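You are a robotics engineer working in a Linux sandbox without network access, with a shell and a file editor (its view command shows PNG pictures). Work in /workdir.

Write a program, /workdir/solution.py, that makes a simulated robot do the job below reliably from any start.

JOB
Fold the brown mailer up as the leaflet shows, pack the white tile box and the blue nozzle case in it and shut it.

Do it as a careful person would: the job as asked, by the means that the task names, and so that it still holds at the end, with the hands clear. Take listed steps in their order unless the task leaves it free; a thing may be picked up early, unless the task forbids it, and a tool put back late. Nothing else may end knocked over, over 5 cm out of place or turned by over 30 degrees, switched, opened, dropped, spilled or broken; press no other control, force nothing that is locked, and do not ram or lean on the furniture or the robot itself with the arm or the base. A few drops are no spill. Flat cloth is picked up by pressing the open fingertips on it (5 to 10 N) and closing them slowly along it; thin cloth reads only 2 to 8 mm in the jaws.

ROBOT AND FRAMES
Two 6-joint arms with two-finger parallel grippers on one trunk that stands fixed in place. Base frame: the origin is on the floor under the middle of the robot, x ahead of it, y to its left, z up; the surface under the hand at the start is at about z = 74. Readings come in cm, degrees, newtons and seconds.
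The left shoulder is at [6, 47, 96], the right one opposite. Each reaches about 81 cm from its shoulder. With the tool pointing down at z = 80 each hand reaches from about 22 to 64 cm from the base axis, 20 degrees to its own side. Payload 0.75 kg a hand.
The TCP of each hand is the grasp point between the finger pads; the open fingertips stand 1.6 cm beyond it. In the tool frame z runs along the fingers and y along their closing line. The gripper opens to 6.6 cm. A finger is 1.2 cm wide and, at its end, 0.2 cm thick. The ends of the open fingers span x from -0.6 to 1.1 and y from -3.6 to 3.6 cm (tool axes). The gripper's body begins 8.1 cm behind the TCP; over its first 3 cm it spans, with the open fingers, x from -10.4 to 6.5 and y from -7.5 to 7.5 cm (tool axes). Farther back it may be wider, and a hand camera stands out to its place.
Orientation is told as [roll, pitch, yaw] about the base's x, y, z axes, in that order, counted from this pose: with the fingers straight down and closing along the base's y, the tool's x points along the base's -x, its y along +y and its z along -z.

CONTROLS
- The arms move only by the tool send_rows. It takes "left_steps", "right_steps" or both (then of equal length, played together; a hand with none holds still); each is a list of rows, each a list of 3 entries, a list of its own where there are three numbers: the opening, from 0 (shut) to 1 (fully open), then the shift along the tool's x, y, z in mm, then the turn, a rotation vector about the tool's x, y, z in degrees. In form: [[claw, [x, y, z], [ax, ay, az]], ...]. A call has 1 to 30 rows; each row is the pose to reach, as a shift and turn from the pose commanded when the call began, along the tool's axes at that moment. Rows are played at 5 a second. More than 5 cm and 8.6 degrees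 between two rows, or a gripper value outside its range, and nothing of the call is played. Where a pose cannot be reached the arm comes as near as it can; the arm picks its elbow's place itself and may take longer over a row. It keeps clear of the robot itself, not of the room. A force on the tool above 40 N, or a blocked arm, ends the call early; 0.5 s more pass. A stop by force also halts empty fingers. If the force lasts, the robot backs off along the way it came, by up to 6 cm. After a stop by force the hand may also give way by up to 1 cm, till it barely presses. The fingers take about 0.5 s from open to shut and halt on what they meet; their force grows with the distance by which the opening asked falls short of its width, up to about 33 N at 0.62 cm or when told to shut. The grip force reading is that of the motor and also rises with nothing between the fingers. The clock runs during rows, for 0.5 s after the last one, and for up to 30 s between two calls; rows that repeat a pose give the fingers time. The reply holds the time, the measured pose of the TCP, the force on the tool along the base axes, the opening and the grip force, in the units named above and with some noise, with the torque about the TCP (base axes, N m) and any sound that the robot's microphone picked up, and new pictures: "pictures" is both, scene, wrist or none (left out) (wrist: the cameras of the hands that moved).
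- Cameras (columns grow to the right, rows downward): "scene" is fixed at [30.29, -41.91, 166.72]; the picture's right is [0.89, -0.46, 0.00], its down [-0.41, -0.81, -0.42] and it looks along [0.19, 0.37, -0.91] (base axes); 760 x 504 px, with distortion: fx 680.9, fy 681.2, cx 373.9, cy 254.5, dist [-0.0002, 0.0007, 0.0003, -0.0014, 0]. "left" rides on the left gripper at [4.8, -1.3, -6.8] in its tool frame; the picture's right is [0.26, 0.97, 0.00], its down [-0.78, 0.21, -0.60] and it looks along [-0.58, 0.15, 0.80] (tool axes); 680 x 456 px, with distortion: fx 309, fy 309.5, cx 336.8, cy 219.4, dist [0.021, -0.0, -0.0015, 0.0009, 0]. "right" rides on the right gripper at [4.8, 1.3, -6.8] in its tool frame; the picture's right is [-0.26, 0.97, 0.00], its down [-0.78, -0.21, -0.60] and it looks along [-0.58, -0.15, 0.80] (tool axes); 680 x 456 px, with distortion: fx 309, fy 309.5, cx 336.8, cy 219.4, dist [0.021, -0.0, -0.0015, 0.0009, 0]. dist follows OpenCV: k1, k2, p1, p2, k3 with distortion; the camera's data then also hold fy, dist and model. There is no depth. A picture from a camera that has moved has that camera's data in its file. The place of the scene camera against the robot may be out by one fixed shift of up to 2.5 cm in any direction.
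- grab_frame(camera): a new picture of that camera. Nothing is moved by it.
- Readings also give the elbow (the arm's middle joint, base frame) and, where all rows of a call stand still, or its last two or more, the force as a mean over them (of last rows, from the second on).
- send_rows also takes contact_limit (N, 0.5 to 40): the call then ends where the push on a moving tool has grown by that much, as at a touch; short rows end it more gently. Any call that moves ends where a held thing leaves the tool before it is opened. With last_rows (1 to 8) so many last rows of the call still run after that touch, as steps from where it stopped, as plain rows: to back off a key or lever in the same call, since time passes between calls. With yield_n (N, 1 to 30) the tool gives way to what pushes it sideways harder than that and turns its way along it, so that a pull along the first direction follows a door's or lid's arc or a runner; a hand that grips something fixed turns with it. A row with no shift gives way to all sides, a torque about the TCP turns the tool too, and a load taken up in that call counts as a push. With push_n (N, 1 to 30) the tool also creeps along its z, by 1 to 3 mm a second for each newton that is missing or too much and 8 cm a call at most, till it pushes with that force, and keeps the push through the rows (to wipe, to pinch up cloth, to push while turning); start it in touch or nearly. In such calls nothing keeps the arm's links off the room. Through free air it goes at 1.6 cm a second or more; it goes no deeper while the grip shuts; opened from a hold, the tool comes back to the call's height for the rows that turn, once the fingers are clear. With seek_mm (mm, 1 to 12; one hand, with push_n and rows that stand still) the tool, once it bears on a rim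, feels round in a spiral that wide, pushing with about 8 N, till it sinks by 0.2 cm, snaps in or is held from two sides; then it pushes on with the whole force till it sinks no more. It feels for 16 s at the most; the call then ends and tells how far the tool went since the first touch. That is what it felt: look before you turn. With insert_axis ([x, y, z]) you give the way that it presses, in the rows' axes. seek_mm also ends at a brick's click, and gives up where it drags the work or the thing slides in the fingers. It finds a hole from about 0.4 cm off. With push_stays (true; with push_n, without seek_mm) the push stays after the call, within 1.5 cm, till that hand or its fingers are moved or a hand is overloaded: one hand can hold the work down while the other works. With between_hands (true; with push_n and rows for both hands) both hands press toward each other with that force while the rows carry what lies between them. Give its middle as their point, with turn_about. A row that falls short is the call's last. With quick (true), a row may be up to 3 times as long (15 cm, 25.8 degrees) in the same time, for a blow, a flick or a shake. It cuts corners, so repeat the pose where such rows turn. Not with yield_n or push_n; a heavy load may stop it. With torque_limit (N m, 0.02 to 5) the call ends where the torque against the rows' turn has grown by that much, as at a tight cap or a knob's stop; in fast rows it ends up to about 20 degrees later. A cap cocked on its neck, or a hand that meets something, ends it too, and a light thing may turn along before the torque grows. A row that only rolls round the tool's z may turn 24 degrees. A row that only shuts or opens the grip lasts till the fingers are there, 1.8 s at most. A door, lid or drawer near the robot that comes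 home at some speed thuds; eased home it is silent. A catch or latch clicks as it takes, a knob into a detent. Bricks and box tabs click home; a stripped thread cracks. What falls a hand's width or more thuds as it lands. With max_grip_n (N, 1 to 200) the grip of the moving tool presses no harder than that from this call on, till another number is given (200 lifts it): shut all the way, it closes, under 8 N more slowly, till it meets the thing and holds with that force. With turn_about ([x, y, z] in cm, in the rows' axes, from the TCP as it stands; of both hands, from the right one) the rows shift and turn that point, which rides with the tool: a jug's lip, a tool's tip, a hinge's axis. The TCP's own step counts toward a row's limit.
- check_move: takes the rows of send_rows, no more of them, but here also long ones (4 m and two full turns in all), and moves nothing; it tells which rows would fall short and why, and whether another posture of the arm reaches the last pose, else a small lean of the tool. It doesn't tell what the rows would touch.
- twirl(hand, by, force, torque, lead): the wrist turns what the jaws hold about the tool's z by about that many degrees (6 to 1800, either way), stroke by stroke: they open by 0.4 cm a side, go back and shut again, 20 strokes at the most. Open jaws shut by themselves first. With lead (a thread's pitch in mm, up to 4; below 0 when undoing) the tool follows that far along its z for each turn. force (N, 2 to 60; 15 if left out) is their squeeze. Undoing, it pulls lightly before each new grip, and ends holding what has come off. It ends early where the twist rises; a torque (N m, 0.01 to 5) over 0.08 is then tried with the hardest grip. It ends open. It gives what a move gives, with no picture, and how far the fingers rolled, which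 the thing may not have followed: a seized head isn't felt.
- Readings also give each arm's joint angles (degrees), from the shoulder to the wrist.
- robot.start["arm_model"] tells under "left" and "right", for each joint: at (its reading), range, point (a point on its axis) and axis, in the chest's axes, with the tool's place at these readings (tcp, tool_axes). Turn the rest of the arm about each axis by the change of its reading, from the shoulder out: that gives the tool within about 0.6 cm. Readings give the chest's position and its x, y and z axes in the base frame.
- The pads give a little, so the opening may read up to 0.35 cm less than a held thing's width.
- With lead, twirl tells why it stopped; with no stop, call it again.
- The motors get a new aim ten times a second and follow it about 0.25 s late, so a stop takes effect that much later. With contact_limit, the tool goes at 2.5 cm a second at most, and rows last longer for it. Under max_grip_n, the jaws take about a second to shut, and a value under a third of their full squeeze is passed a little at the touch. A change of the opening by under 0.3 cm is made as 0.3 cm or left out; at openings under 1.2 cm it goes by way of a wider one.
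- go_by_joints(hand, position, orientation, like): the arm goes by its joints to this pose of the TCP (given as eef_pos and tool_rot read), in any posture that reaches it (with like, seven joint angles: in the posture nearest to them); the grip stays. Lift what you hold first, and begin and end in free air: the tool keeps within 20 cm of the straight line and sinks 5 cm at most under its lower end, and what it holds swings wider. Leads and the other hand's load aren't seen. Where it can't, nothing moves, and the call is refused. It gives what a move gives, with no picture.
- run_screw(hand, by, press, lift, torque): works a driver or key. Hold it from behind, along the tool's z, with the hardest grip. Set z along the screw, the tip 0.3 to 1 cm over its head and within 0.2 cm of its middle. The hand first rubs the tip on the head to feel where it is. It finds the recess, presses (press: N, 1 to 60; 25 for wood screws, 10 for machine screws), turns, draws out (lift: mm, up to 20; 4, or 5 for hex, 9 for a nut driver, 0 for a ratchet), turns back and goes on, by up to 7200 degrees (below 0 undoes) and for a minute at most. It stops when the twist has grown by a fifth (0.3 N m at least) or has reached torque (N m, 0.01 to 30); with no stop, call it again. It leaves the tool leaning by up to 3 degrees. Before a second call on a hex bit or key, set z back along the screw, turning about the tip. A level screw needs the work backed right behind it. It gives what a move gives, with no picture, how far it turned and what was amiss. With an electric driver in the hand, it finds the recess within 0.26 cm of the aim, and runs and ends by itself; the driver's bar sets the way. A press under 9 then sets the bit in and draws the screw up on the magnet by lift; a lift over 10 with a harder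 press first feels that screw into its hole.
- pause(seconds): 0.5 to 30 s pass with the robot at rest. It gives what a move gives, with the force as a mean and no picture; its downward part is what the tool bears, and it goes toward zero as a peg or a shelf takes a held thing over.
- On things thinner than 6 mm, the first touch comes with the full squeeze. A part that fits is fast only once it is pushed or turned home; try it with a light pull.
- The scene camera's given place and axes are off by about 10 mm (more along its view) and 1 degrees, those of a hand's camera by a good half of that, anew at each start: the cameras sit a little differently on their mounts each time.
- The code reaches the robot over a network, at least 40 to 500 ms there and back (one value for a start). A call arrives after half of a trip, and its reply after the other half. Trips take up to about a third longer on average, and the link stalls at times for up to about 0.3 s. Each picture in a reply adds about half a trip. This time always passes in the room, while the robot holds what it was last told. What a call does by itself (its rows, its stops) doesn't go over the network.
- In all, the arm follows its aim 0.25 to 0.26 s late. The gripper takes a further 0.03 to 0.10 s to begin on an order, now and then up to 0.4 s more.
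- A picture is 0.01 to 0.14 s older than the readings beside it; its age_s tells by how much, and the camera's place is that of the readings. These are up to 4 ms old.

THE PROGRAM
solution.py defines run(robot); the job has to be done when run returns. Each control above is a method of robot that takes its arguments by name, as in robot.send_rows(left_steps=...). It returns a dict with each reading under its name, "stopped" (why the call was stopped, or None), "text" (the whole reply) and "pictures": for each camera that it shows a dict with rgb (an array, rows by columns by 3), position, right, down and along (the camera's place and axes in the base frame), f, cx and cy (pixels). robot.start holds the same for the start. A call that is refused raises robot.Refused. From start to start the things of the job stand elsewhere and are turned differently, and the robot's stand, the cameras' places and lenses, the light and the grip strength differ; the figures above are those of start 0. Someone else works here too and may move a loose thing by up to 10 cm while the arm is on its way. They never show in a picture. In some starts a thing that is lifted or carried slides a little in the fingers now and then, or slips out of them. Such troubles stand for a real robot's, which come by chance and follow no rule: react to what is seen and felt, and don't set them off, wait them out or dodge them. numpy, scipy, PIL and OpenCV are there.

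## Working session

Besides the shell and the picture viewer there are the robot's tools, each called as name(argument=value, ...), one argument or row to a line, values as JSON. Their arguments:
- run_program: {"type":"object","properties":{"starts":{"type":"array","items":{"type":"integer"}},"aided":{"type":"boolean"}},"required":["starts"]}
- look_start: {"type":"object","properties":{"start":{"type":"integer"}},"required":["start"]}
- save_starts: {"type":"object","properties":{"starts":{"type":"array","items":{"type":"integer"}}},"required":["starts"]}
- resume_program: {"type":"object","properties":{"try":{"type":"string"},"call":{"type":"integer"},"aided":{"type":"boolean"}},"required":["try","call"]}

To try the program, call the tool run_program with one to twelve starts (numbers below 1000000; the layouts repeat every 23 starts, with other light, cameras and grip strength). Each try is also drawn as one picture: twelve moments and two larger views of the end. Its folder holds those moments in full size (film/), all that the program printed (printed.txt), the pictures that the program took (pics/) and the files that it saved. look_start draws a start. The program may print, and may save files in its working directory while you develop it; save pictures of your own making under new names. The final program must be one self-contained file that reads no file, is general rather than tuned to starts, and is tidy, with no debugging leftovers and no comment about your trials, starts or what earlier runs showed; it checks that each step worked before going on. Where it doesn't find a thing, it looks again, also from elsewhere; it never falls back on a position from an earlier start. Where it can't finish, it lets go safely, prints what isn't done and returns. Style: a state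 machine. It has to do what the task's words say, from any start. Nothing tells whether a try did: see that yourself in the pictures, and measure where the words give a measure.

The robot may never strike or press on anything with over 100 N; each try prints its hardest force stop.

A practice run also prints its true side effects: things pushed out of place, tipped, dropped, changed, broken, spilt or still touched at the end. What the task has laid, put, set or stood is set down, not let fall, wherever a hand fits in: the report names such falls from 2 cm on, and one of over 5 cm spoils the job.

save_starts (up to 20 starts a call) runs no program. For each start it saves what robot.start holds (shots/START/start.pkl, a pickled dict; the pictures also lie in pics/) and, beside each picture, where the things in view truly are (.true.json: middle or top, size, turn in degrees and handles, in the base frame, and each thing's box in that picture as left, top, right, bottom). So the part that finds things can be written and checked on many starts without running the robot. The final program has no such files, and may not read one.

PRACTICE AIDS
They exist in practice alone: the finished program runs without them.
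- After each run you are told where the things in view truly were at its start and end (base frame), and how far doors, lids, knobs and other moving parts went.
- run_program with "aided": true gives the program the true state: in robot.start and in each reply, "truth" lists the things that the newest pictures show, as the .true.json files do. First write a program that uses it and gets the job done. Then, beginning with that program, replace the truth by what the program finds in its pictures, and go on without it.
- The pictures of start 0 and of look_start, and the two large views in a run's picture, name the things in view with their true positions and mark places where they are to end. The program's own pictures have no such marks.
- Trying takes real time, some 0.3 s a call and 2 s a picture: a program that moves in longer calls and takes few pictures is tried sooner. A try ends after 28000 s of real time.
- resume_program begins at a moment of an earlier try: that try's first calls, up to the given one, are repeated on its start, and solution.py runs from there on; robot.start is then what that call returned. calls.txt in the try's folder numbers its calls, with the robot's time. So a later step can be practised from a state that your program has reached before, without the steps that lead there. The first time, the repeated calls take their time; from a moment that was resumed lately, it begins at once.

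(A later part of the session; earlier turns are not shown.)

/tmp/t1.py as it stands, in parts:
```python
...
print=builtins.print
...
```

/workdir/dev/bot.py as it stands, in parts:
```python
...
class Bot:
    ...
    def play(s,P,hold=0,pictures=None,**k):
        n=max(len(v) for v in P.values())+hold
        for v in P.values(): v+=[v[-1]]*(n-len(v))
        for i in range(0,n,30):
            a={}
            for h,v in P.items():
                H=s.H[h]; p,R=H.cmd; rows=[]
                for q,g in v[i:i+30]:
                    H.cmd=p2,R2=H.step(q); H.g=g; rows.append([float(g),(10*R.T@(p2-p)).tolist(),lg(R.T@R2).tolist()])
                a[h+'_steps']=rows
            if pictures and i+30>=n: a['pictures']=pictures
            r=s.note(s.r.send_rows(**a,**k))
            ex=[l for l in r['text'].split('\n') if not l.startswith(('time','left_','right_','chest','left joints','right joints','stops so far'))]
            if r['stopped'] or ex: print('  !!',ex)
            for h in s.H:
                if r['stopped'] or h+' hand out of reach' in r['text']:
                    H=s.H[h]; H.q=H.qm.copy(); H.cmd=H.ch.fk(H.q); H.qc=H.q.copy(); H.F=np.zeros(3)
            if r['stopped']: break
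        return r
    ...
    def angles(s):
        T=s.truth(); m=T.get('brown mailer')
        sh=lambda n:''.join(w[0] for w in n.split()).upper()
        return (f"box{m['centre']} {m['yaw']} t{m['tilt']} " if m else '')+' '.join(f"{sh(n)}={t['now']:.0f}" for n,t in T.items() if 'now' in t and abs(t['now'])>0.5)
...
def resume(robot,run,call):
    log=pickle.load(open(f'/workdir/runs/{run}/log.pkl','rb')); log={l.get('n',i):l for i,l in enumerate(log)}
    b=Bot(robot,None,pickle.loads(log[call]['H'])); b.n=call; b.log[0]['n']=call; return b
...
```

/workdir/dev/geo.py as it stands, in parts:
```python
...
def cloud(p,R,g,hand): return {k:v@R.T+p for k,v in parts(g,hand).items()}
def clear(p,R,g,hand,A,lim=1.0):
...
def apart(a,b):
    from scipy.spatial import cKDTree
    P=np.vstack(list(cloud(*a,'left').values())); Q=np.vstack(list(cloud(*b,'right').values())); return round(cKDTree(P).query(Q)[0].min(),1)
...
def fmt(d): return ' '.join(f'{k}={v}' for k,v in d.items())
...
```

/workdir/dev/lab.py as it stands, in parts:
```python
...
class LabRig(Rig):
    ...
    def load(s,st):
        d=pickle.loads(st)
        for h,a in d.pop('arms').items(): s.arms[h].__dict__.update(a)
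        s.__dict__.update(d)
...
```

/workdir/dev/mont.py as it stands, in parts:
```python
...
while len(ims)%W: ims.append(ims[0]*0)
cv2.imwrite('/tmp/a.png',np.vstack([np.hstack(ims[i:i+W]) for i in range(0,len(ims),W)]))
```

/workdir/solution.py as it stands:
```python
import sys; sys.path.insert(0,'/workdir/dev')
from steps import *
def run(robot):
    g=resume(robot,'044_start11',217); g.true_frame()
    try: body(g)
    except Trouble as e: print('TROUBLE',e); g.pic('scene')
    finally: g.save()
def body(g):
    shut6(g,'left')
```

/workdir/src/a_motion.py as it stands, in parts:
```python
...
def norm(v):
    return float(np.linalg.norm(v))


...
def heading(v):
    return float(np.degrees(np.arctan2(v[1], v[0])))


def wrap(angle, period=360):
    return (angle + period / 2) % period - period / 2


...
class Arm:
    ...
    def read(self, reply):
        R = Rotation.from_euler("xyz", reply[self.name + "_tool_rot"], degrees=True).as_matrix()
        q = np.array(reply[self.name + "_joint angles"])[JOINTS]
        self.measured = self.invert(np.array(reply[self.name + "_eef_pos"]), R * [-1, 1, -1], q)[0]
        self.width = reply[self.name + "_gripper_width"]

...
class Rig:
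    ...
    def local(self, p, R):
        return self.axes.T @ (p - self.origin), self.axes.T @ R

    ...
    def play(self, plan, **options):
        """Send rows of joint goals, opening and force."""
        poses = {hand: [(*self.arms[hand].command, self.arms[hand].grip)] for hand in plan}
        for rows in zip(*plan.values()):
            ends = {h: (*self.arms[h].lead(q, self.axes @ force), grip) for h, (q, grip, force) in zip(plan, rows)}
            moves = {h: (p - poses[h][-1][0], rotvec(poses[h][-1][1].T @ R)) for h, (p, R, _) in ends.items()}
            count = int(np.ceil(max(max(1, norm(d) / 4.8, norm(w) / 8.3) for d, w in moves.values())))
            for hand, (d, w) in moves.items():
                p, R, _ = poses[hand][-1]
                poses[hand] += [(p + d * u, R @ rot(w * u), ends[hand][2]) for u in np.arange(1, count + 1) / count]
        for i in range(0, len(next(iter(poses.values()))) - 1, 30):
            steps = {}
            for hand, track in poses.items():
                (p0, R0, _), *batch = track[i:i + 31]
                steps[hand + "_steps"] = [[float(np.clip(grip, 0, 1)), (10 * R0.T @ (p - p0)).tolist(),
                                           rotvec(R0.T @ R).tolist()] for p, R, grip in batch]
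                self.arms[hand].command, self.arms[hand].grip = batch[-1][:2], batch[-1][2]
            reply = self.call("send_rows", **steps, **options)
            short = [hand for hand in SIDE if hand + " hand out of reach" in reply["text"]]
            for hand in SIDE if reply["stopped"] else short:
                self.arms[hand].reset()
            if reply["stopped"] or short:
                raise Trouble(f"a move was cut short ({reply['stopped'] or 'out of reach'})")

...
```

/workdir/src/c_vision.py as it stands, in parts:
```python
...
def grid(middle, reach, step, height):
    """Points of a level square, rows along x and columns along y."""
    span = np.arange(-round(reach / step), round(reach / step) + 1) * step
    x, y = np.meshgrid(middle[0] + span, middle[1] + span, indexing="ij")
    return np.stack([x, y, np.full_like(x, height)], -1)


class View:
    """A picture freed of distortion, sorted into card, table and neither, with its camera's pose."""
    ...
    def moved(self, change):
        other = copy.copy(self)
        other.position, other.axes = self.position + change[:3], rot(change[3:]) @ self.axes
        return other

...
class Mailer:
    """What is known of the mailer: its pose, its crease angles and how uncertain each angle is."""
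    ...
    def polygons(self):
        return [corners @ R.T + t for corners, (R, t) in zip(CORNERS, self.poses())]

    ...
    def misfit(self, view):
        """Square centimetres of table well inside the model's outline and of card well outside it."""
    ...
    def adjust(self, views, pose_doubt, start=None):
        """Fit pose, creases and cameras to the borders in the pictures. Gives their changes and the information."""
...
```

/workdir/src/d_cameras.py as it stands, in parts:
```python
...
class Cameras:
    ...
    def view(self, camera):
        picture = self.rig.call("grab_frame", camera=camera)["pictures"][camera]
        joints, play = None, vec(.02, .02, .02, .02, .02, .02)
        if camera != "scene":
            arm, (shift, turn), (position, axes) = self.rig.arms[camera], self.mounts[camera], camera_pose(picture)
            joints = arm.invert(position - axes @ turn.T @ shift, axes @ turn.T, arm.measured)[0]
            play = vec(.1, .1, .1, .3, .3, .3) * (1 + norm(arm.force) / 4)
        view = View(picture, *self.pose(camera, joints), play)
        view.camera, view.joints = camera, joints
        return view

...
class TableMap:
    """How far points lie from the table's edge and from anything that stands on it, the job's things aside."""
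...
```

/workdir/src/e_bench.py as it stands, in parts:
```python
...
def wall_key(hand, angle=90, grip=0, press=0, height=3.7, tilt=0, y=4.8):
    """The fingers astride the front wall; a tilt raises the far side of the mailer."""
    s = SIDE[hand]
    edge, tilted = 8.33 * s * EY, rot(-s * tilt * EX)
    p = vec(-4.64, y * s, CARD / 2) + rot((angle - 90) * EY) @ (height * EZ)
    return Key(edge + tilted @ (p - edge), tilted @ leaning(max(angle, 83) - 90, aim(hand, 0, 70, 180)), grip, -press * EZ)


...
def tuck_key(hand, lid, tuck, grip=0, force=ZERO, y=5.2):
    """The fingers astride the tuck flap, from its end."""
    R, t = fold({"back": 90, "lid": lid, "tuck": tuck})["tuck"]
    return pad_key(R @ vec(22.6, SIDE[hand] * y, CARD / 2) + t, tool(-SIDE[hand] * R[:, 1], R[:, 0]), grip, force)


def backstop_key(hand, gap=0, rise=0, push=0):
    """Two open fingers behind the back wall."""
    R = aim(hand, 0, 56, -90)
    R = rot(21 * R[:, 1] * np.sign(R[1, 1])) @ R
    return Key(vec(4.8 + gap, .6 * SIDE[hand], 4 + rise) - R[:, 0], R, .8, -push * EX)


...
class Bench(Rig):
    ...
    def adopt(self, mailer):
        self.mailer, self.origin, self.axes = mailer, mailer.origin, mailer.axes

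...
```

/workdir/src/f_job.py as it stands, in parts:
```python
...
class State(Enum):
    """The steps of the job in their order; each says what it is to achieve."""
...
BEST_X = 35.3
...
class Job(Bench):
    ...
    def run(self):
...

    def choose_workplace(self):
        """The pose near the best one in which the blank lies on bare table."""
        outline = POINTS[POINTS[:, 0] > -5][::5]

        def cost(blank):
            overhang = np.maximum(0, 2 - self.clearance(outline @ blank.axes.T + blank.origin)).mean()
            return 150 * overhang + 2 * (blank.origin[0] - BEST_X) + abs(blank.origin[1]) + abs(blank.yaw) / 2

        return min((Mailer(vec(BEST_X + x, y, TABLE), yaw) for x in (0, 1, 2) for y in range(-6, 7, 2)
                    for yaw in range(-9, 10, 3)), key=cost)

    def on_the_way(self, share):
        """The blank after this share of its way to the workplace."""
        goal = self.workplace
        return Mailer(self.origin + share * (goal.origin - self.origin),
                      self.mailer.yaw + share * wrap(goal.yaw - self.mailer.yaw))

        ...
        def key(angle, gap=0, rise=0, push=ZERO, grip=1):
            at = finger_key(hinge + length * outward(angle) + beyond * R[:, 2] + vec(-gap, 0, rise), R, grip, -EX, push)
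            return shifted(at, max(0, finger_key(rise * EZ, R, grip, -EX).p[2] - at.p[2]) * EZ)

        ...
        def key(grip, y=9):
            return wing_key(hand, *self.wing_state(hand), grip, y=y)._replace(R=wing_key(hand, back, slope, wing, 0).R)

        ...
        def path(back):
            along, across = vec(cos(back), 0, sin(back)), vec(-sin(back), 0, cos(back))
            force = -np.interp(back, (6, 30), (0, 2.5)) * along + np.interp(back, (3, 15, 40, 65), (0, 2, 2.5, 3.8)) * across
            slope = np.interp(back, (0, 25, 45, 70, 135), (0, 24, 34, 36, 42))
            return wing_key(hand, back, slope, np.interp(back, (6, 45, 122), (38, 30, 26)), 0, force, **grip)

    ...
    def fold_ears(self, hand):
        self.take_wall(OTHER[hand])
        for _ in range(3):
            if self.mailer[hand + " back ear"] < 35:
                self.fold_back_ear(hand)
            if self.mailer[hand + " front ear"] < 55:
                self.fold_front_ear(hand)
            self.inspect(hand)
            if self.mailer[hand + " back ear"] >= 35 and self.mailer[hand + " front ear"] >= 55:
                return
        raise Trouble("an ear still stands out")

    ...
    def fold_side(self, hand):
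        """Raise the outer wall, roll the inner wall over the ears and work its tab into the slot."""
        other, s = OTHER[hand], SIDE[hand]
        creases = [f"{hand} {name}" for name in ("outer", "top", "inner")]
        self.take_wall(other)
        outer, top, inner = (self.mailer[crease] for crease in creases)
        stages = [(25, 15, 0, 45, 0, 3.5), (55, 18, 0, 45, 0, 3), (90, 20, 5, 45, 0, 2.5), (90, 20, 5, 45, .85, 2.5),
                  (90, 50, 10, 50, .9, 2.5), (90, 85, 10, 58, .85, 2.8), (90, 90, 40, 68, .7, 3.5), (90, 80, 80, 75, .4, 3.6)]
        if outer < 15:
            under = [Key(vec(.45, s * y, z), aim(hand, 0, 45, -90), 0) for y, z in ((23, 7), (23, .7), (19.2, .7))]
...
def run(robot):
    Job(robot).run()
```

```bash
cd /workdir; python3 -c "
import pickle
L=pickle.load(open('runs/049_start11/log.pkl','rb'))
for l in L:
    r=l['r']
    if r.get('pictures') and 'left_eef_pos' not in r:
        print({k:(v if k not in('pictures','truth') else '...') for k,v in r.items()}); break
print({k:(v if k not in('pictures','truth') else '...') for k,v in L[0]['r'].items()})
for l in L:
    if l['r'].get('pictures'):
        r=l['r']; print(r.keys()); print({k:v for k,v in list(r['pictures'].values())[0].items() if k!='rgb'}); break
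"; cat /tmp/t1.py | head -40
```

```text
{'stopped': None, 'text': 'taken', 'taken': '', 'truth': '...', 'pictures': '...'}
{'stopped': None, 'text': "time: 493.3\nleft_eef_pos: [33.52, 6.58, 85.51]\nleft_tool_rot: [-89.5, -37.3, 5.4]\nleft_contact_force: [-1.6, 2.5, 6.4]\nleft_ft_torque: [0.06, 0.12, -0.04]\nleft_gripper_width: 0.2\nleft_grasp_force: 33.3\nleft_joint angles: [38.8, 41.7, 0.0, 122.0, 133.2, 78.3, -115.6]\nleft_elbow: [25.01, 31.69, 114.39]\nright_eef_pos: [44.81, -2.26, 87.89]\nright_tool_rot: [36.1, 14.5, 12.7]\nright_contact_force: [-15.1, -11.3, 0.4]\nright_ft_torque: [0.02, -0.27, -0.12]\nright_gripper_width: 5.3\nright_grasp_force: 0.1\nright_joint angles: [37.0, 52.4, 0.0, 49.3, 39.4, 77.6, 20.4]\nright_elbow: [27.9, -30.5, 109.58]\nright joints allow a turn about the tool's z of: [150.0, -190.0]\nchest position: [0.01, -0.0, 96.03]\nchest axes: [[1.0, 0.0, 0.0], [0.0, 1.0, 0.0], [0.0, 0.0, 1.0]]", 'time': 493.3, 'left_eef_pos': [33.52, 6.58, 85.51], 'left_tool_rot': [-89.5, -37.3, 5.4], 'left_contact_force': [-1.6, 2.5, 6.4], 'left_ft_torque': [0.06, 0.12, -0.04], 'left_gripper_width': 0.2, 'left_grasp_force': 33.3, 'left_joint angles': [38.8, 41.7, 0.0, 122.0, 133.2, 78.3, -115.6], 'left_elbow': [25.01, 31.69, 114.39], 'right_eef_pos': [44.81, -2.26, 87.89], 'right_tool_rot': [36.1, 14.5, 12.7], 'right_contact_force': [-15.1, -11.3, 0.4], 'right_ft_torque': [0.02, -0.27, -0.12], 'right_gripper_width': 5.3, 'right_grasp_force': 0.1, 'right_joint angles': [37.0, 52.4, 0.0, 49.3, 39.4, 77.6, 20.4], 'right_elbow': [27.9, -30.5, 109.58], "right joints allow a turn about the tool's z of": [150.0, -190.0], 'chest position': [0.01, -0.0, 96.03], 'chest axes': [[1.0, 0.0, 0.0], [0.0, 1.0, 0.0], [0.0, 0.0, 1.0]], 'truth': '...', 'pictures': '...'}
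dict_keys(['stopped', 'text', 'taken', 'truth', 'pictures'])
{'position': array([ 21.16, -11.43, 167.99]), 'right': array([ 0.6872, -0.7265,  0.    ]), 'down': array([-0.712 , -0.6736, -0.1983]), 'along': array([ 0.144 ,  0.1363, -0.9801]), 'f': 554.0, 'cx': 373.9, 'cy': 254.5, 'fy': 554.2, 'dist': array([-0.0002,  0.0007,  0.0003, -0.0014,  0.    ]), 'model': 'radial', 'age_s': 0.034}
import sys; sys.path.insert(0,'/workdir/dev')
from lab import *
import json,time
print=builtins.print
def camR(c): return Rotation.from_matrix(np.stack([c['right'],c['down'],c['along']],1)).as_matrix()
for i in range(23):
    st=pickle.load(open(f'/workdir/shots/{i}/start.pkl','rb')); c=st['pictures']['scene']
    T=json.load(open(f'/workdir/shots/{i}/pics/000_scene.true.json')); T=T if isinstance(T,list) else T['things']; t=[t for t in T if t['name']=='brown mailer'][0]
    t0=time.time(); v=View(c,np.array(c['position']),camR(c),vec(1,1,1.5,1,1,1)); t1=time.time()
    m=Mailer(vec(36,0,74),0); s=m.search(v,40,180); t2=time.time()
    ch,I=m.adjust([v],np.full(6,1e-3)); t3=time.time()
    print(i,f'{s:.2f}',m.origin[:2]-t['centre'][:2],round(m.yaw-t['yaw']-90,1),ch[-6:],np.sqrt(np.diag(np.linalg.inv(I)))[-6:],f'{m.misfit(v.moved(ch[-6:])):.1f}',f'{t1-t0:.2f} {t2-t1:.2f} {t3-t2:.2f}')
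```

```bash
cd /workdir; df -h . | tail -1; cp dev/lab.py dev/lab_v1.py; cat > dev/lab.py <<'EOF'
"""development harness round the program in src/"""
import sys,os,glob,pickle,builtins,copy,types,time,traceback
import numpy as np
np.set_printoptions(precision=2,suppress=True,linewidth=200)
sys.path.insert(0,'/workdir/dev')
for _f in sorted(glob.glob(os.environ.get('SRC','/workdir/src')+'/*.py')): exec(compile(open(_f).read(),_f,'exec'),globals())
_out=None; DRY=False
def print(*a):
    global _out
    if DRY: return builtins.print(*a)
    _out=_out or open('out.txt','w'); builtins.print(*a,file=_out,flush=True)
SHORT={'front':'F','back':'B','lid':'L','tuck':'T'}
for _s in SIDE:
    for _n,_k in(('front ear','FE'),('back ear','BE'),('wing','W'),('outer','O'),('top','P'),('inner','I')): SHORT[f'{_s} {_n}']=_s[0]+_k
TRUE={'front wall':'front','back wall':'back','lid':'lid','tuck flap':'tuck'}
for _s in SIDE:
    for _n,_k in(('front ear','front ear'),('back ear','back ear'),('lid wing','wing'),('outer wall','outer'),('wall top','top'),('inner wall','inner')): TRUE[f'{_s} {_n}']=f'{_s} {_k}'
NAMES={TILES:'white tile box',NOZZLES:'blue nozzle case'}
class Stop(BaseException): pass
def where(depth=2):
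    f=sys._getframe(depth); o=[]
    while f and len(o)<2:
        if f.f_code.co_filename.endswith(('e_bench.py','f_job.py')) and f.f_code.co_name not in('<lambda>','run'): o.append(f'{f.f_code.co_name}:{f.f_lineno}')
        f=f.f_back
    return '<'.join(o)
class LabCameras(Cameras):
    def view(s,camera):
        v=super().view(camera); g=s.rig; v.number=g.pictures; g.pictures+=1; return v
    def sight(s,view):
        ok=super().sight(view); g=s.rig
        g.records.append(dict(kind='sight',n=g.n,ok=ok,views=[meta(view)],blank=s.blanks[-1],truth=g.T.get('brown mailer')))
        if not ok: print(f'   sight {view.camera} pic{view.number} REJECTED')
        return ok
    def calibrate(s):
        m=super().calibrate(); g=s.rig
        print('   calibrated',len(s.sightings),'rms',np.sqrt((s.misses**2).mean(1)).round(1),g.pose_error(m))
        for h,a in g.arms.items(): print('    ',h,a.errors)
        print('     scene',s.scene_errors); return m
def meta(v): return dict(number=v.number,camera=v.camera,position=v.position,axes=v.axes,play=v.play,joints=v.joints)
class LabJob(Job):
    stop_at=None; verbose=True
    def __init__(s,robot):
        s.n=0; s.pictures=0; s.A={}; s.T={}; s.last=dict(robot.start); s.last.pop('pictures',None); s.records=[]; s.fresh=set()
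        super().__init__(robot); s.cameras.__class__=LabCameras; s.note(robot.start)
    def note(s,r):
        for t in r.get('truth',[]):
            s.T[t['name']]=t; n=t['name'].replace('brown mailer ','')
            if 'now' in t: s.A[TRUE.get(n,n)]=t['now']; s.fresh.add(TRUE.get(n,n))
    def call(s,control,**k):
        s.n+=1
        r=super().call(control,**k); s.last.update({k:v for k,v in r.items() if k not in('pictures','truth')})
        if control!='grab_frame': s.fresh=set()
        s.note(r)
        ex=[l for l in r.get('text','').split('\n') if l and not l.startswith(('time','left_','right_','chest','left joints','right joints','stops so far'))]
        if ex and control!='grab_frame': print('  !!',s.n,ex)
        if control=='send_rows' and s.verbose: s.show(where(),*[h for h in SIDE if h+'_steps' in k])
        return r
    def angles_text(s): return ' '.join(f"{SHORT.get(k,k)}={v:.0f}{'' if k in s.fresh else '?'}" for k,v in s.A.items() if abs(v)>1.5 and not(s.mailer and s.mailer.doubt.get(k,1)<.1 and abs(v-s.mailer[k])<6))
    def show(s,tag='',*hands):
        o=f" #{s.n} {s.last.get('time'):.0f}s {tag}"
        for h in hands: o+=f" |{h[0]}{s.at(h).round(1)} d{-s.lag(h).round(1)} F{(s.axes.T@s.last[h+'_contact_force']).round(0).astype(int)} w{s.last[h+'_gripper_width']}"
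        m=s.T.get('brown mailer')
        if m and s.mailer: o+=' |'+s.pose_error(s.mailer)
        print(o,s.angles_text())
    def pose_error(s,m):
        t=s.T.get('brown mailer')
        if not t: return f'at {m.origin[:2]} {m.yaw:.1f}'
        return f"err{(m.origin[:2]-t['centre'][:2]).round(1)} {wrap(m.yaw-t['yaw']-90):.0f}"+(f" tilt{t['tilt']}" if t['tilt'] else '')
    def look(s,*hands,**k):
        known=copy.deepcopy(s.mailer); views=[]; real=s.cameras.view
        def spy(c): views.append(real(c)); return views[-1]
        s.cameras.view=spy; t0=time.process_time()
        try: return super().look(*hands,**k)
        finally:
            del s.cameras.view; m=s.mailer; dt=time.process_time()-t0
            s.records.append(dict(kind='look',n=s.n,state=s.state.name,where=where(),known=known,views=[meta(v) for v in views],k=k,seen=copy.deepcopy(m),A={c:s.A[c] for c in s.fresh},truth=s.T.get('brown mailer'),keys={h:(s.arms[h].tip(s.arms[h].measured),s.arms[h].width) for h in SIDE}))
            o=[]
            for c in CREASES:
                if m.doubt[c]>.1 or abs(s.A.get(c,m[c])-m[c])>6:
                    tr=f'/{s.A[c]:.0f}' if c in s.fresh else ''
                    o.append(f"{SHORT[c]}={m[c]:.0f}{tr}"+('!' if tr and abs(s.A[c]-m[c])>6 else ''))
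            print(f"LOOK #{s.n} p{views[0].number if views else ''} {where()} {''.join(h[0] for h in hands)} {s.pose_error(m)} mis{[round(m.misfit(v)) for v in views]} {' '.join(o)} ({dt:.1f}s)")
    def spot_thing(s,thing,cameras,middle,reach,*a):
        n0=s.pictures; p=super().spot_thing(thing,cameras,middle,reach,*a); t=s.T.get(NAMES[thing])
        print(f"SPOT #{s.n} p{n0}-{s.pictures-1} {where()} {thing.name}",'NONE' if not p else f"{p.p} {p.yaw:.0f}"+(f" err{(p.p[:2]-t['centre'][:2]).round(2)} {wrap(p.yaw-t['yaw'],180):.0f}" if t else ''))
        return p
    def steps(s):
        def wrapped(state,f):
            def g():
                s.checkpoint()
                if s.stop_at==state.name: raise Stop()
                print(f"== {state.name} #{s.n} {s.last.get('time'):.0f}s",s.angles_text())
                try: return f()
                except Trouble as e:
                    print('TROUBLE',e,'at',[f'{x.name}:{x.lineno}' for x in traceback.extract_tb(e.__traceback__) if '/src' in x.filename][-5:]); raise
            return g
        return {k:wrapped(k,f) for k,f in super().steps().items()}
    def checkpoint(s):
        if DRY: return
        keep={k:s.__dict__.pop(k) for k in('robot','records')}
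        pickle.dump(s,open(f'ck_{s.n}_{s.state.name}.pkl','wb')); s.__dict__.update(keep)
        pickle.dump(s.records,open('records.pkl','wb'))
def lab_run(robot,resume=None,stop_at=None,cls=None,before=None):
    if resume:
        g=pickle.load(open(glob.glob(f'/workdir/runs/{resume[0]}/ck_{resume[1]}_*.pkl')[0],'rb')); g.robot=robot; g.records=[]; g.pictures=0
        if cls: g.__class__=cls
    else: g=(cls or LabJob)(robot)
    g.stop_at=stop_at
    try:
        if before: before(g)
        g.run()
    except Stop: pass
    finally:
        print(f"== END #{g.n} {g.last.get('time')}s {g.state.name} fails",{k.name:v for k,v in g.failures.items()},g.angles_text(),f'cpu {time.process_time():.0f}')
        g.checkpoint()
def load_view(run,m):
    import json
    f=[x for x in sorted(glob.glob(f'/workdir/runs/{run}/pics/*.png')) if not os.path.basename(x).startswith('000')][m['number']]
    assert m['camera'] in f,(f,m)
    c=json.load(open(f[:-3]+'json')); c['rgb']=cv2.imread(f)[...,::-1].copy()
    v=View(c,m['position'],m['axes'],m['play']); v.camera,v.joints,v.number,v.file,v.rgb=m['camera'],m['joints'],m['number'],f,c['rgb']; return v
EOF
cat > dev/dry.py <<'EOF'
import sys; sys.path.insert(0,'/workdir/dev')
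import lab; lab.DRY=True
from lab import *
import geo,json
def truths(i):
    T={}
    for c in('left','right','scene'):
        d=json.load(open(f'/workdir/shots/{i}/pics/000_{c}.true.json')); T.update({t['name']:t for t in d['things']})
    return T
class Fake:
    class Refused(Exception): pass
    def __init__(s,start): s.start=start
class DryCameras(Cameras):
    def view(s,camera):
        g=s.rig; g.t+=.5; g.pictures+=1
        if camera!='scene': return None
        if not hasattr(s,'sv'):
            s.sv=View(g.robot.start['pictures']['scene'],*s.scene,vec(1,1,1.5,1,1,1)); ch,_=g.real.adjust([s.sv],np.full(6,1e-3)); s.sv=s.sv.moved(ch[-6:])
        return s.sv
    def sight(s,v): return True
    def calibrate(s): return s.rig.mailer or s.rig.real
class DryJob(Job):
    def __init__(s,i,verbose=False):
        s.T=truths(i); m=s.T['brown mailer']; s.real=Mailer(vec(*m['centre'][:2],74),wrap(m['yaw']+90)); s.t=0; s.pictures=0; s.verbose=verbose
        s.things={t:Place(vec(*s.T[n]['centre'][:2],74),s.T[n]['yaw']) for t,n in NAMES.items() if n in s.T}; s.low=[]; s.carried=None; s.calls=0
        super().__init__(Fake(pickle.load(open(f'/workdir/shots/{i}/start.pkl','rb')))); s.cameras.__class__=DryCameras
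    def call(s,control,**k):
        for a in s.arms.values(): a.measured=a.goal.copy(); a.width=max(a.grip*6.6,.3)
        s.calls+=1; s.t+=.8+.2*len(k.get('left_steps') or k.get('right_steps') or []); return {'stopped':None,'text':''}
    def look(s,*hands,**k):
        s.t+=1.5*(1+len(hands)); s.pictures+=1+len(hands); return 0
    def spot_thing(s,thing,*a): s.t+=.5; s.pictures+=1; return s.things.get(thing) if sys._getframe(1).f_code.co_name!='set_down' or len(a)==3 else None
    def check_grip(s,*a): pass
    def pick(s,thing):
        s.carried=thing; return super().pick(thing)
    def pull_nearer(s,hand,thing):
        super().pull_nearer(hand,thing); p=s.origin+s.axes@s.at(hand); p[2]=74; print('   pulled',thing.name,s.things[thing].p,'->',p); s.things[thing]=s.things[thing]._replace(p=p)
    def set_down(s,hand,thing,key):
        p=s.origin+s.axes@(key.p+.45*key.R[:,0]); p[2]=74; new=Place(p,heading(s.axes@key.R[:,0])); 
        if s.state is State.CLEAR: print('   park',thing.name,s.things[thing].p[:2],'->',p[:2],hand)
        s.things[thing]=new; super().set_down(hand,thing,key); s.carried=None
    def latch(s,hand): super().latch(hand); return True
    def play(s,plan,**k):
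        travel=sys._getframe(1).f_code.co_name=='travel'; a={SHORT[c]:v for c,v in s.mailer.angles.items()} if s.mailer else {}; worst={}; ap=99
        def bad(n,v): worst[n]=min(round(v,1),worst.get(n,99))
        n=len(next(iter(plan.values())))
        for i in range(n-1,-1,-1 if travel else -3):
            K={h:(*s.local(*s.arms[h].tip(plan[h][i][0])),plan[h][i][1]) if h in plan else s.key(h)[:3] for h in SIDE}
            if norm(K['left'][0]-K['right'][0])<35: ap=min(ap,geo.apart(K['left'],K['right']))
            for h in plan:
                if K[h][0][2]>22: continue
                if travel and a:
                    for m,v in geo.clear(*K[h],h,a,1.0).items(): bad(h[0]+':'+m,v)
                P=np.vstack(list(geo.cloud(*K[h],h).values())); W=P@s.axes.T+s.origin
                if W[:,0].min()<18.5: bad(h[0]+':trunk',W[:,0].min())
                if s.state.name not in('SURVEY','CLEAR','CENTRE') and not s.carried: s.low.append(P[P[:,2]<3.3][::5])
                for t,pl in s.things.items():
                    if t is s.carried: continue
                    U=(W-pl.p)@rot(pl.yaw*EZ); d=np.linalg.norm(np.maximum(np.abs(U-t.height/2*EZ)-vec(*t[1:])/2,0),axis=1).min()
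                    if d<1.2: bad(h[0]+':'+t.name,d)
                for nm,t in s.T.items():
                    if 'leaflet' in nm and 'size' in t and len(t['size'])==3:
                        U=(W-t['centre'])@rot(t['yaw']*EZ); d=np.linalg.norm(np.maximum(np.abs(U)-vec(*t['size'])/2,0),axis=1).min()
                        if d<2: bad(h[0]+':leaflet',d)
        if worst or ap<2.5: print('   PATH' if travel else '   go',where(),'apart',ap,geo.fmt(worst))
        return super().play(plan,**k)
    def steps(s):
        def wrapped(state,f):
            def g():
                if s.stop_at==state.name: raise Stop()
                if s.verbose: print(f"== {state.name} {s.t:.0f}s calls {s.calls} pics {s.pictures}")
                try: return f()
                except Trouble as e:
                    print('TROUBLE',e,'at',[f'{x.name}:{x.lineno}' for x in traceback.extract_tb(e.__traceback__) if '/src' in x.filename][-5:]); raise Stop()
            return g
        return {k:wrapped(k,f) for k,f in super().steps().items()}
if __name__=='__main__':
    stop=sys.argv[1]
    for i in map(int,sys.argv[2:]):
        g=DryJob(i,len(sys.argv)==3); g.stop_at=stop; print(f'--- layout {i} blank {g.real.origin[:2]} {g.real.yaw:.0f}',[p.p[:2] for p in g.things.values()])
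        try: g.run()
        except Stop: pass
        if g.workplace: print(f'   end {g.state.name} t={g.t:.0f} workplace {g.workplace.origin[:2]} {g.workplace.yaw:.0f}')
        if g.low: pickle.dump(np.vstack(g.low),open('/tmp/low.pkl','wb'))
EOF
python3 -c "
import json
for c in ('left','right','scene'):
  for i in (0,3,11,15):
    for t in json.load(open(f'shots/{i}/pics/000_{c}.true.json'))['things']:
        if 'mailer' not in t['name'] and 'tile' not in t['name'] and 'nozzle' not in t['name']: print(i,c,t)
" | cut -c1-250; time python3 dev/dry.py NONE 11
```

```text
/dev/vda        252G  2.1G   80G   3% /
15 left {'name': 'leaflet', 'centre': [66.5, -33.0, 87.3], 'size': [42.0, 19.3, 26.5], 'yaw': -129.0, 'tilt': 0, 'foot_top_z': [74.0, 100.5]}
15 right {'name': 'leaflet', 'centre': [66.5, -33.0, 87.3], 'size': [42.0, 19.3, 26.5], 'yaw': -129.0, 'tilt': 0, 'foot_top_z': [74.0, 100.5], 'box': [183, 205, 528, 459]}
15 scene {'name': 'leaflet', 'centre': [66.5, -33.0, 87.3], 'size': [42.0, 19.3, 26.5], 'yaw': -129.0, 'tilt': 0, 'foot_top_z': [74.0, 100.5], 'box': [188, -3, 455, 144]}
--- layout 11 blank [32.   5.1] -4 [array([40.5, 28.8]), array([ 42.2, -24. ])]
== SURVEY 0s calls 0 pics 0
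== CLEAR 54s calls 16 pics 17
   park tile box [40.5 28.8] -> [38. 44.] left
   park nozzle case [ 42.2 -24. ] -> [ 30. -26.] right
== CENTRE 102s calls 40 pics 27
== CLEAR 103s calls 40 pics 28
   park nozzle case [ 30. -26.] -> [ 30. -26.] right
== CENTRE 126s calls 52 pics 33
== CLEAR 127s calls 52 pics 34
   park nozzle case [ 30. -26.] -> [ 30. -26.] right
== CENTRE 149s calls 64 pics 39
== CLEAR 151s calls 64 pics 40
   park nozzle case [ 30. -26.] -> [ 30. -26.] right
== CENTRE 173s calls 76 pics 45
== CALIBRATE 187s calls 80 pics 48
== FRONT 220s calls 88 pics 65
   PATH raise_front:242 apart 5.8 r:trunk=16.3
   go pry:280<raise_front:251 apart 3.6 r:trunk=16.3
TROUBLE a pose is out of the right arm's reach at ['raise_front:251', 'pry:281', 'go:277', 'joints:235', 'require:25']
   end FRONT t=231 workplace [35.3  6. ] -9
real	0m8.991s
user	0m8.677s
sys	0m0.423s
```

```bash
cd /workdir; cat > /tmp/t3.py <<'EOF'
import sys; sys.path.insert(0,'/workdir/dev')
from dry import *
ims=[]
for i in map(int,sys.argv[1:]):
    g=DryJob(i); v=g.cameras.view('scene'); g.adopt(g.real); g.clearance=TableMap([v],g.real,g.things.values()); w=g.choose_workplace()
    G=grid(vec(45,0),70,.5,74); rgb=g.robot.start['pictures']['scene']['rgb']
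    im=np.stack([v.at(rgb[...,c],G) for c in(2,1,0)],-1).astype(np.uint8)
    d=g.clearance.distance; im[np.abs(d)<.6]=(0,0,255)
    for P in w.polygons(): cv2.polylines(im,[np.round((P[:,1::-1]-[-70,-25])*2).astype(np.int32)],True,(255,0,0),1)
    im=cv2.resize(im[70:220][::-1,::-1],None,fx=1.33,fy=1.33); cv2.putText(im,f'{i} {w.origin[:2]} {w.yaw:.0f}',(2,12),0,.45,(0,255,255),1); ims.append(im)
while len(ims)%4: ims.append(ims[0]*0)
cv2.imwrite('/tmp/a.png',np.vstack([np.hstack(ims[i:i+4]) for i in range(0,len(ims),4)]))
EOF
python3 /tmp/t3.py $(seq 0 22)
```

```text
(no output)
```

View /tmp/a.png

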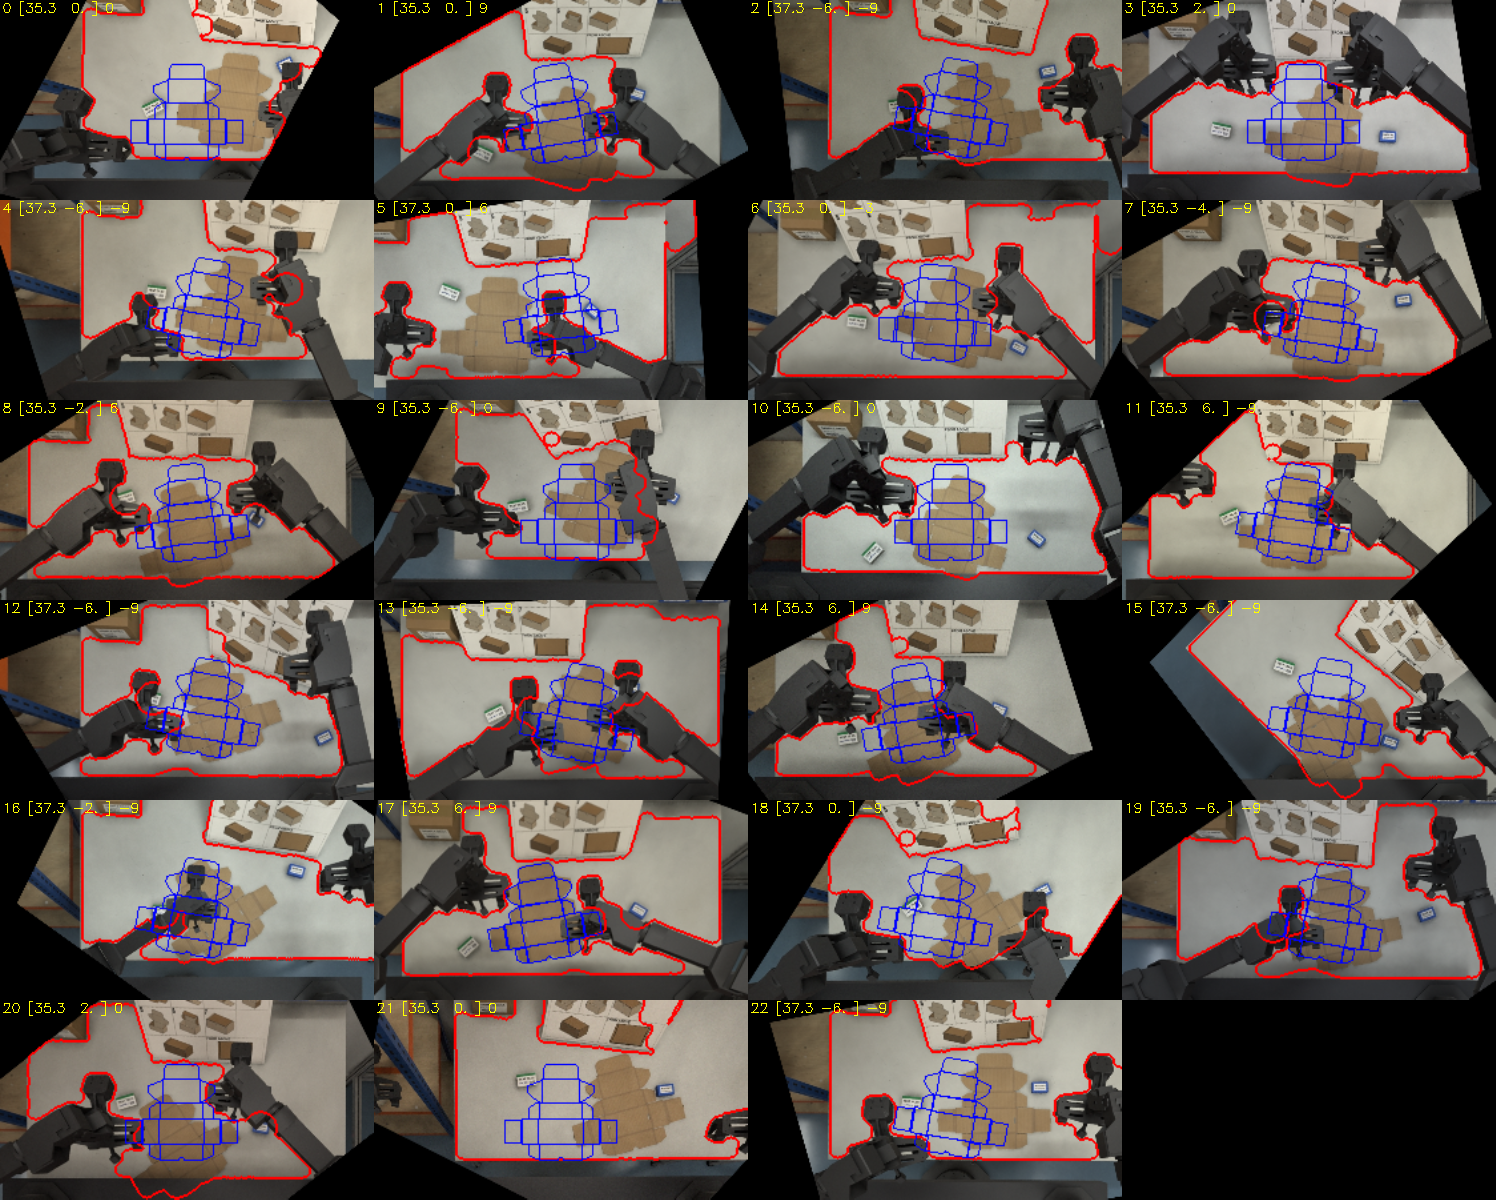

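```bash
cd /workdir; python3 - <<'EOF'
import re
p='src/f_job.py'; s=open(p).read()
a=s.index('    def choose_workplace'); b=s.index('    def on_the_way')
s=s[:a]+'''    def choose_workplace(self):
        """The pose near the best one in which the base lies well on the table and the lid runs into nothing."""
        def cost(blank):
            base, *_, lid, tuck = blank.polygons()[:5]
            want = np.r_[3 - self.clearance(base), .5 - self.clearance(np.vstack([lid, tuck]))]
            return 2 * max(0, want.max()) + abs(blank.origin[1])

        return min((Mailer(vec(BEST_X, y, TABLE), 0) for y in range(-3, 4)), key=cost)

'''+s[b:]
open(p,'w').write(s)
EOF
sed -i "s/^    def spot_thing(s,thing,\*a): s.t/    def make_room(s):\n        if os.environ.get('WP'):\n            x,y,a=map(float,os.environ['WP'].split(',')); s.workplace=Mailer(vec(x,y,74),a); s.things={TILES:Place(vec(40,42,74),0),NOZZLES:Place(vec(40,-42,74),0)}; s.places=dict(s.things); return\n        return super().make_room()\n&/" dev/dry.py; time WP=35.3,0,0 python3 dev/dry.py NONE 11
```

```text
--- layout 11 blank [32.   5.1] -4 [array([40.5, 28.8]), array([ 42.2, -24. ])]
== SURVEY 0s calls 0 pics 0
== CLEAR 54s calls 16 pics 17
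== CENTRE 54s calls 16 pics 17
== CALIBRATE 69s calls 20 pics 20
== FRONT 101s calls 28 pics 37
   PATH raise_front:240 apart 6.1 r:trunk=18.1
   go pry:278<raise_front:249 apart 3.6 r:trunk=17.6
   go pry:279<raise_front:249 apart 3.6 r:trunk=17.6
   go pry:285<raise_front:249 apart 4.3 r:trunk=17.8
   go pry:278<raise_front:253 apart 3.3 r:trunk=17.8
   go pry:279<raise_front:253 apart 3.1 r:trunk=17.9
== BACK 141s calls 41 pics 40
== RIGHT_EARS 194s calls 64 pics 44
   PATH take_wall:164<fold_ears:374 apart 15.5 l:trunk=18.0
== LEFT_EARS 229s calls 77 pics 47
== LEFT_SIDE 269s calls 92 pics 50
   go rock:453<latch:455 apart 2.2 
   go rock:453<latch:459 apart 2.2 
   go rock:453<latch:459 apart 1.3 
   go rock:453<latch:459 apart 2.2 
   go rock:453<latch:459 apart 1.3 
   go rock:453<latch:459 apart 2.2 
   go rock:453<latch:459 apart 1.3 
   go rock:453<latch:459 apart 2.2 
   go rock:453<latch:459 apart 1.3 
   go latch:460<fold_side:437 apart 2.0 
   go latch:461<fold_side:437 apart 2.2 
== SQUARE 342s calls 133 pics 52
== RIGHT_SIDE 370s calls 147 pics 54
   go rock:453<latch:455 apart 2.2 
   go rock:453<latch:459 apart 2.2 
   go rock:453<latch:459 apart 1.3 
   go rock:453<latch:459 apart 2.2 
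   go rock:453<latch:459 apart 1.3 
   go rock:453<latch:459 apart 2.2 
   go rock:453<latch:459 apart 1.3 
   go rock:453<latch:459 apart 2.2 
   go rock:453<latch:459 apart 1.3 
   go latch:460<fold_side:437 apart 2.0 
   go latch:461<fold_side:437 apart 2.2 
== PACK_TILES 459s calls 194 pics 57
== PACK_NOZZLES 505s calls 210 pics 68
   go set_down:277<pack:526 apart 10.5 r:tile box=0.2
== RIGHT_WING 543s calls 223 pics 79
TROUBLE a pose is out of the right arm's reach at ['<lambda>:63', 'fold_wing:536', 'bend_wing:553', 'travel:255', 'require:25']
   end RIGHT_WING t=558 workplace [35.3  0. ] 0
real	0m29.659s
user	0m29.518s
sys	0m0.348s
```

```bash
cd /workdir; grep -n "def wing" -A22 dev/steps.py | cut -c1-230 | head -70; grep -h "box\[" runs/04[0-4]*/out.txt | cut -c1-200 | sed -n '1p;20p;40p;60p'
```

```text
39:def wing_key(h,th,lam,ph,grip,force=ZERO,y=8.2,x=13.8):
40-    Q,t=fold({'back':th,'lid':lam-th,h+' wing':ph})[h+' wing']; s=SIDE[h]
41-    return Key(Q@vec(x,s*y,.14)+t,tool(-s*Q[:,1],-Q[:,0]),grip,force)
42:def wing_grip(g,h,th,lam,ph):
43-    Q,t=fold({'back':th,'lid':lam-th,h+' wing':ph})[h+' wing']; p=Q.T@(g.at(h)-t); return dict(x=p[0],y=p[1]*SIDE[h])
44-def follow(g,h,path,marks,limit=4,A=None,brace=True,tries=3):
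45-    push=0
46-    for u in marks:
47-        k=path(u); t=unit(path(u+.5).p-path(u-.5).p)
48-        for _ in range(tries):
49-            keys=[k._replace(force=k.force+push*t)]; g.go(braced(g,h,keys) if brace else {h:keys},step=.6); behind=g.lag(h)@t
50-            g.show(f'follow {u} {push:.1f}',h,A=A and A(u)); push=np.clip(push+1.2*behind,-2,limit)
51-            if behind<.7: break
52-    return behind<1
53-def under_wing(g,h):
54-    o=OTHER[h]; s=SIDE[h]; R=wing_key(h,0,0,42,0).R; low=lambda y,z: finger_key(vec(15,s*y,z),R,.5,-EZ)
55-    g.travel({h:[low(14.5,5),low(14,.7)]}); g.go({o:[wall_key(o),wall_key(o,roll=10)]},turn=3); g.show('tilt',o,h)
56-    g.go({h:[low(10.3,.7)]}); g.go({o:[wall_key(o),wall_key(o,press=14)]},turn=3); g.show('under',o,h); g.true_frame()
57-def back_up(g,h):
58-    o=OTHER[h]; s=SIDE[h]
59-    g.go({o:[wall_key(o,100,press=6),wall_key(o,130,press=6)]},dwell=1); g.show('over',o,A={'front':130}); g.go({o:[wall_key(o,90,press=4),wall_key(o,72),wall_key(o,72,.35)]},dwell=1); g.show('back',o,A={'front':69})
60-    R=rot([0,-10,0])@aim(o,0,68,180); g.go({o:[wall_key(o,72,.35,r=8),Key(vec(-3,0,8),R,0)]},step=2); g.true_frame(); hold(g,o,-1.8,1.5*s,R,up=4); g.show('held',o); g.true_frame()
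61-    g.go({h:[wing_key(h,3,3,38,.4)]}); g.go({h:[wing_key(h,3,3,38,0)]},dwell=2,max_grip_n=33); g.show('wing',h,A={'back':3,h+' wing':38}); need(g.arms[h].width>.1,'wing')
62-    at=wing_grip(g,h,1,3,38); print(at); lam=lambda t: np.interp(t,(0,25,45,70,135),(0,24,34,36,42)); ph=lambda t: np.interp(t,(6,45,122),(38,30,26))
63-    def path(t):
64-        f=-np.interp(t,(6,30),(0,2.5))*vec(cos(t),0,sin(t))+np.interp(t,(3,15,40,65,135),(0,2,2.5,3.8,3.8))*vec(-sin(t),0,cos(t))
#76 wing t=169.9 |l[12.   8.   6.3] d[ 0.2 -0.1  0.1] F[-6  3  4] w0.2 |box[35.9, -1.3] -1 lO=90 lP=81 lI=98 lFE=89? lBE=89 F=91 B=56 L=-45 lW=22
#107 roll (25, 15, 0) t=237.8 |r[  0.6 -17.1   5.5] d[0.1 0.1 0.3] F[ 0 -1 -9] w0.0 |box[35.8, -0.9] 5 t2 lO=90 rO=27 lP=78 rP=12 lI=101 rI=11 rFE=87 lFE=89? lBE=89 rBE=75 F=88 B=87 L=-42? lW=17?
#135 seat t=290.8 |l[-0.1  8.4  6.3] d[-0.1  0.1  0. ] F[-7  5 21] w0.0 |box[35.9, -1.1] 3 t1 lO=90 rO=90? lP=88 rP=87 lI=91 rI=92 rFE=89 lFE=89? lBE=89 rBE=89? F=90 B=89 L=-42 lW=17
#176 wing 155 t=382.1 |r[ 8.6 -4.5 11.2] d[ 0.6 -0.5  0.3] F[-6 -6  6] w1.79 |box[35.7, -0.6] 4 t2 lO=90 rO=90? lP=88 rP=87 lI=91 rI=92 rFE=89? lFE=89 lBE=89? rBE=89? F=91 B=91 L=-16 lW=17 rW=26
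```

```bash
cd /workdir; grep -n "^def " dev/steps.py | cut -c1-60 | tr '\n' ';'; echo; grep -n "^def wing_bend\|^def bend\|^def wing2\|^def wing(" -A12 dev/steps.py | cut -c1-260 | head -50; grep -l "wing" runs/04*/solution.py
```

```text
2:def rise(g,h,d):;4:def hold(g,h,x,y,R,grip=0,press=17,up=3):;6:def braced(g,h,keys,share=.9):;8:def need(ok,what):;10:def pry(g,h,R,t0,top,F=7,T=2.5):;21:def drag(g,goal):;28:def wall_key(h,angle=90,grip=0,press=0,r=3.7,roll=0,y=4.8;31:def front_up(g,h):;39:def wing_key(h,th,lam,ph,grip,force=ZERO,y=8.2,x=13.8):;42:def wing_grip(g,h,th,lam,ph):;44:def follow(g,h,path,marks,limit=4,A=None,brace=True,tries;53:def under_wing(g,h):;57:def back_up(g,h):;69:def grab_wall(g,h):;72:def leave_wall(g,o):;74:def back_ear(g,h):;81:def front_ear(g,h):;88:def roll(g,h):;98:def latch(g,h):;109:def detent(g,h):;118:def seat(g,h):;121:def away(g,*hands):;123:def pack(g,h,name,y):;132:def bend_wing(g,h):;139:def lid_frame(g,L=None):;141:def fold_wing(g,h):;149:def tuck_key(h,B,L,T,grip=0,force=ZERO,x=22.6,y=5.2):;152:def fold_tuck(g,h):;156:def carry(g,h):;160:def corner(o,L,T,gap=0,F=0,dt=3.3,dl=3.9,tilt=None):;163:def shut(g,h):;173:def stop_key(h,back=0,up=0,F=0,el=56,y=0):;176:def guide_key(h,L,T,d=3.8,off=0,F=ZERO,y=0,lean=14,el=35;179:def push_force(L,T,d=3.8,k=.25,rest=45):;182:def shut2(g,h):;196:def lid_key(h,L,F=0,off=0,a=6.3,y=0):;198:def shut3(g,h):;208:def span(o,L,T,d=4.1,w=6.55,F=ZERO,gap=0,y=0,el=68):;212:def shut4(g,h):;225:def guide2(h,L,T,d=4.6,off=0,F=ZERO,y=.8,lean=12,el=66,g;228:def shut5(g,h):;242:def shut6(g,h):;
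132:def bend_wing(g,h):
133-    B=g.A['back']; lam=B+g.A['lid']; w=g.A.get(h+' wing',0); s=SIDE[h]
134-    def k(lam,ph,grip=0,back=0):
135-        Q,t=fold({'back':B,'lid':lam-B,h+' wing':ph})[h+' wing']; R=tool(-Q[:,0]*cos(28)-s*Q[:,1]*sin(28),s*Q[:,1])
136-        return Key(Q@vec(15.8,s*9.9,.14)+t-.45*R[:,0]-back*R[:,2],R,grip)
137-    a=k(lam,w,.5,4); g.travel({h:[a._replace(p=a.p+3*EZ+3*s*EY),a]}); g.go({h:[k(lam,w,.5),k(lam,w,.2)]},step=1.5); g.go({h:[k(lam,w)]},dwell=2,max_grip_n=33); g.show('wing held',h); need(g.arms[h].width>.1,'wing')
138-    g.go({h:[k(np.interp(a,(w,100),(lam,68)),a) for a in(30,50,70,90,105,120)]},dwell=1); g.show('wing bent',h,A={h+' wing':118,'lid':68-B}); g.go({h:[k(62,90),k(54,60),k(54,60,.3)]}); g.go({h:[k(54,60,.3,4.5)]},step=2); g.show('wing left',h,A={h+' wing':5
139-def lid_frame(g,L=None):
140-    return fold({'back':g.A['back'],'lid':g.A['lid'] if L is None else L})['lid']
141-def fold_wing(g,h):
142-    s=SIDE[h]; Q,t=lid_frame(g); R=tool(-s*Q[:,1],-Q[:,0])
143-    def k(y,front,rear): return Key(Q@vec(15.9,s*y,(front+rear)/2)+t-.45*R[:,0],R,(front-rear)/6.6)
144-    arc=lambda a,rear,r=3.6: k(7.2+r*cos(a),r*sin(a)+.3,rear)
runs/041_start11/solution.py
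runs/042_start11/solution.py
runs/043_start11/solution.py
runs/044_start11/solution.py
```

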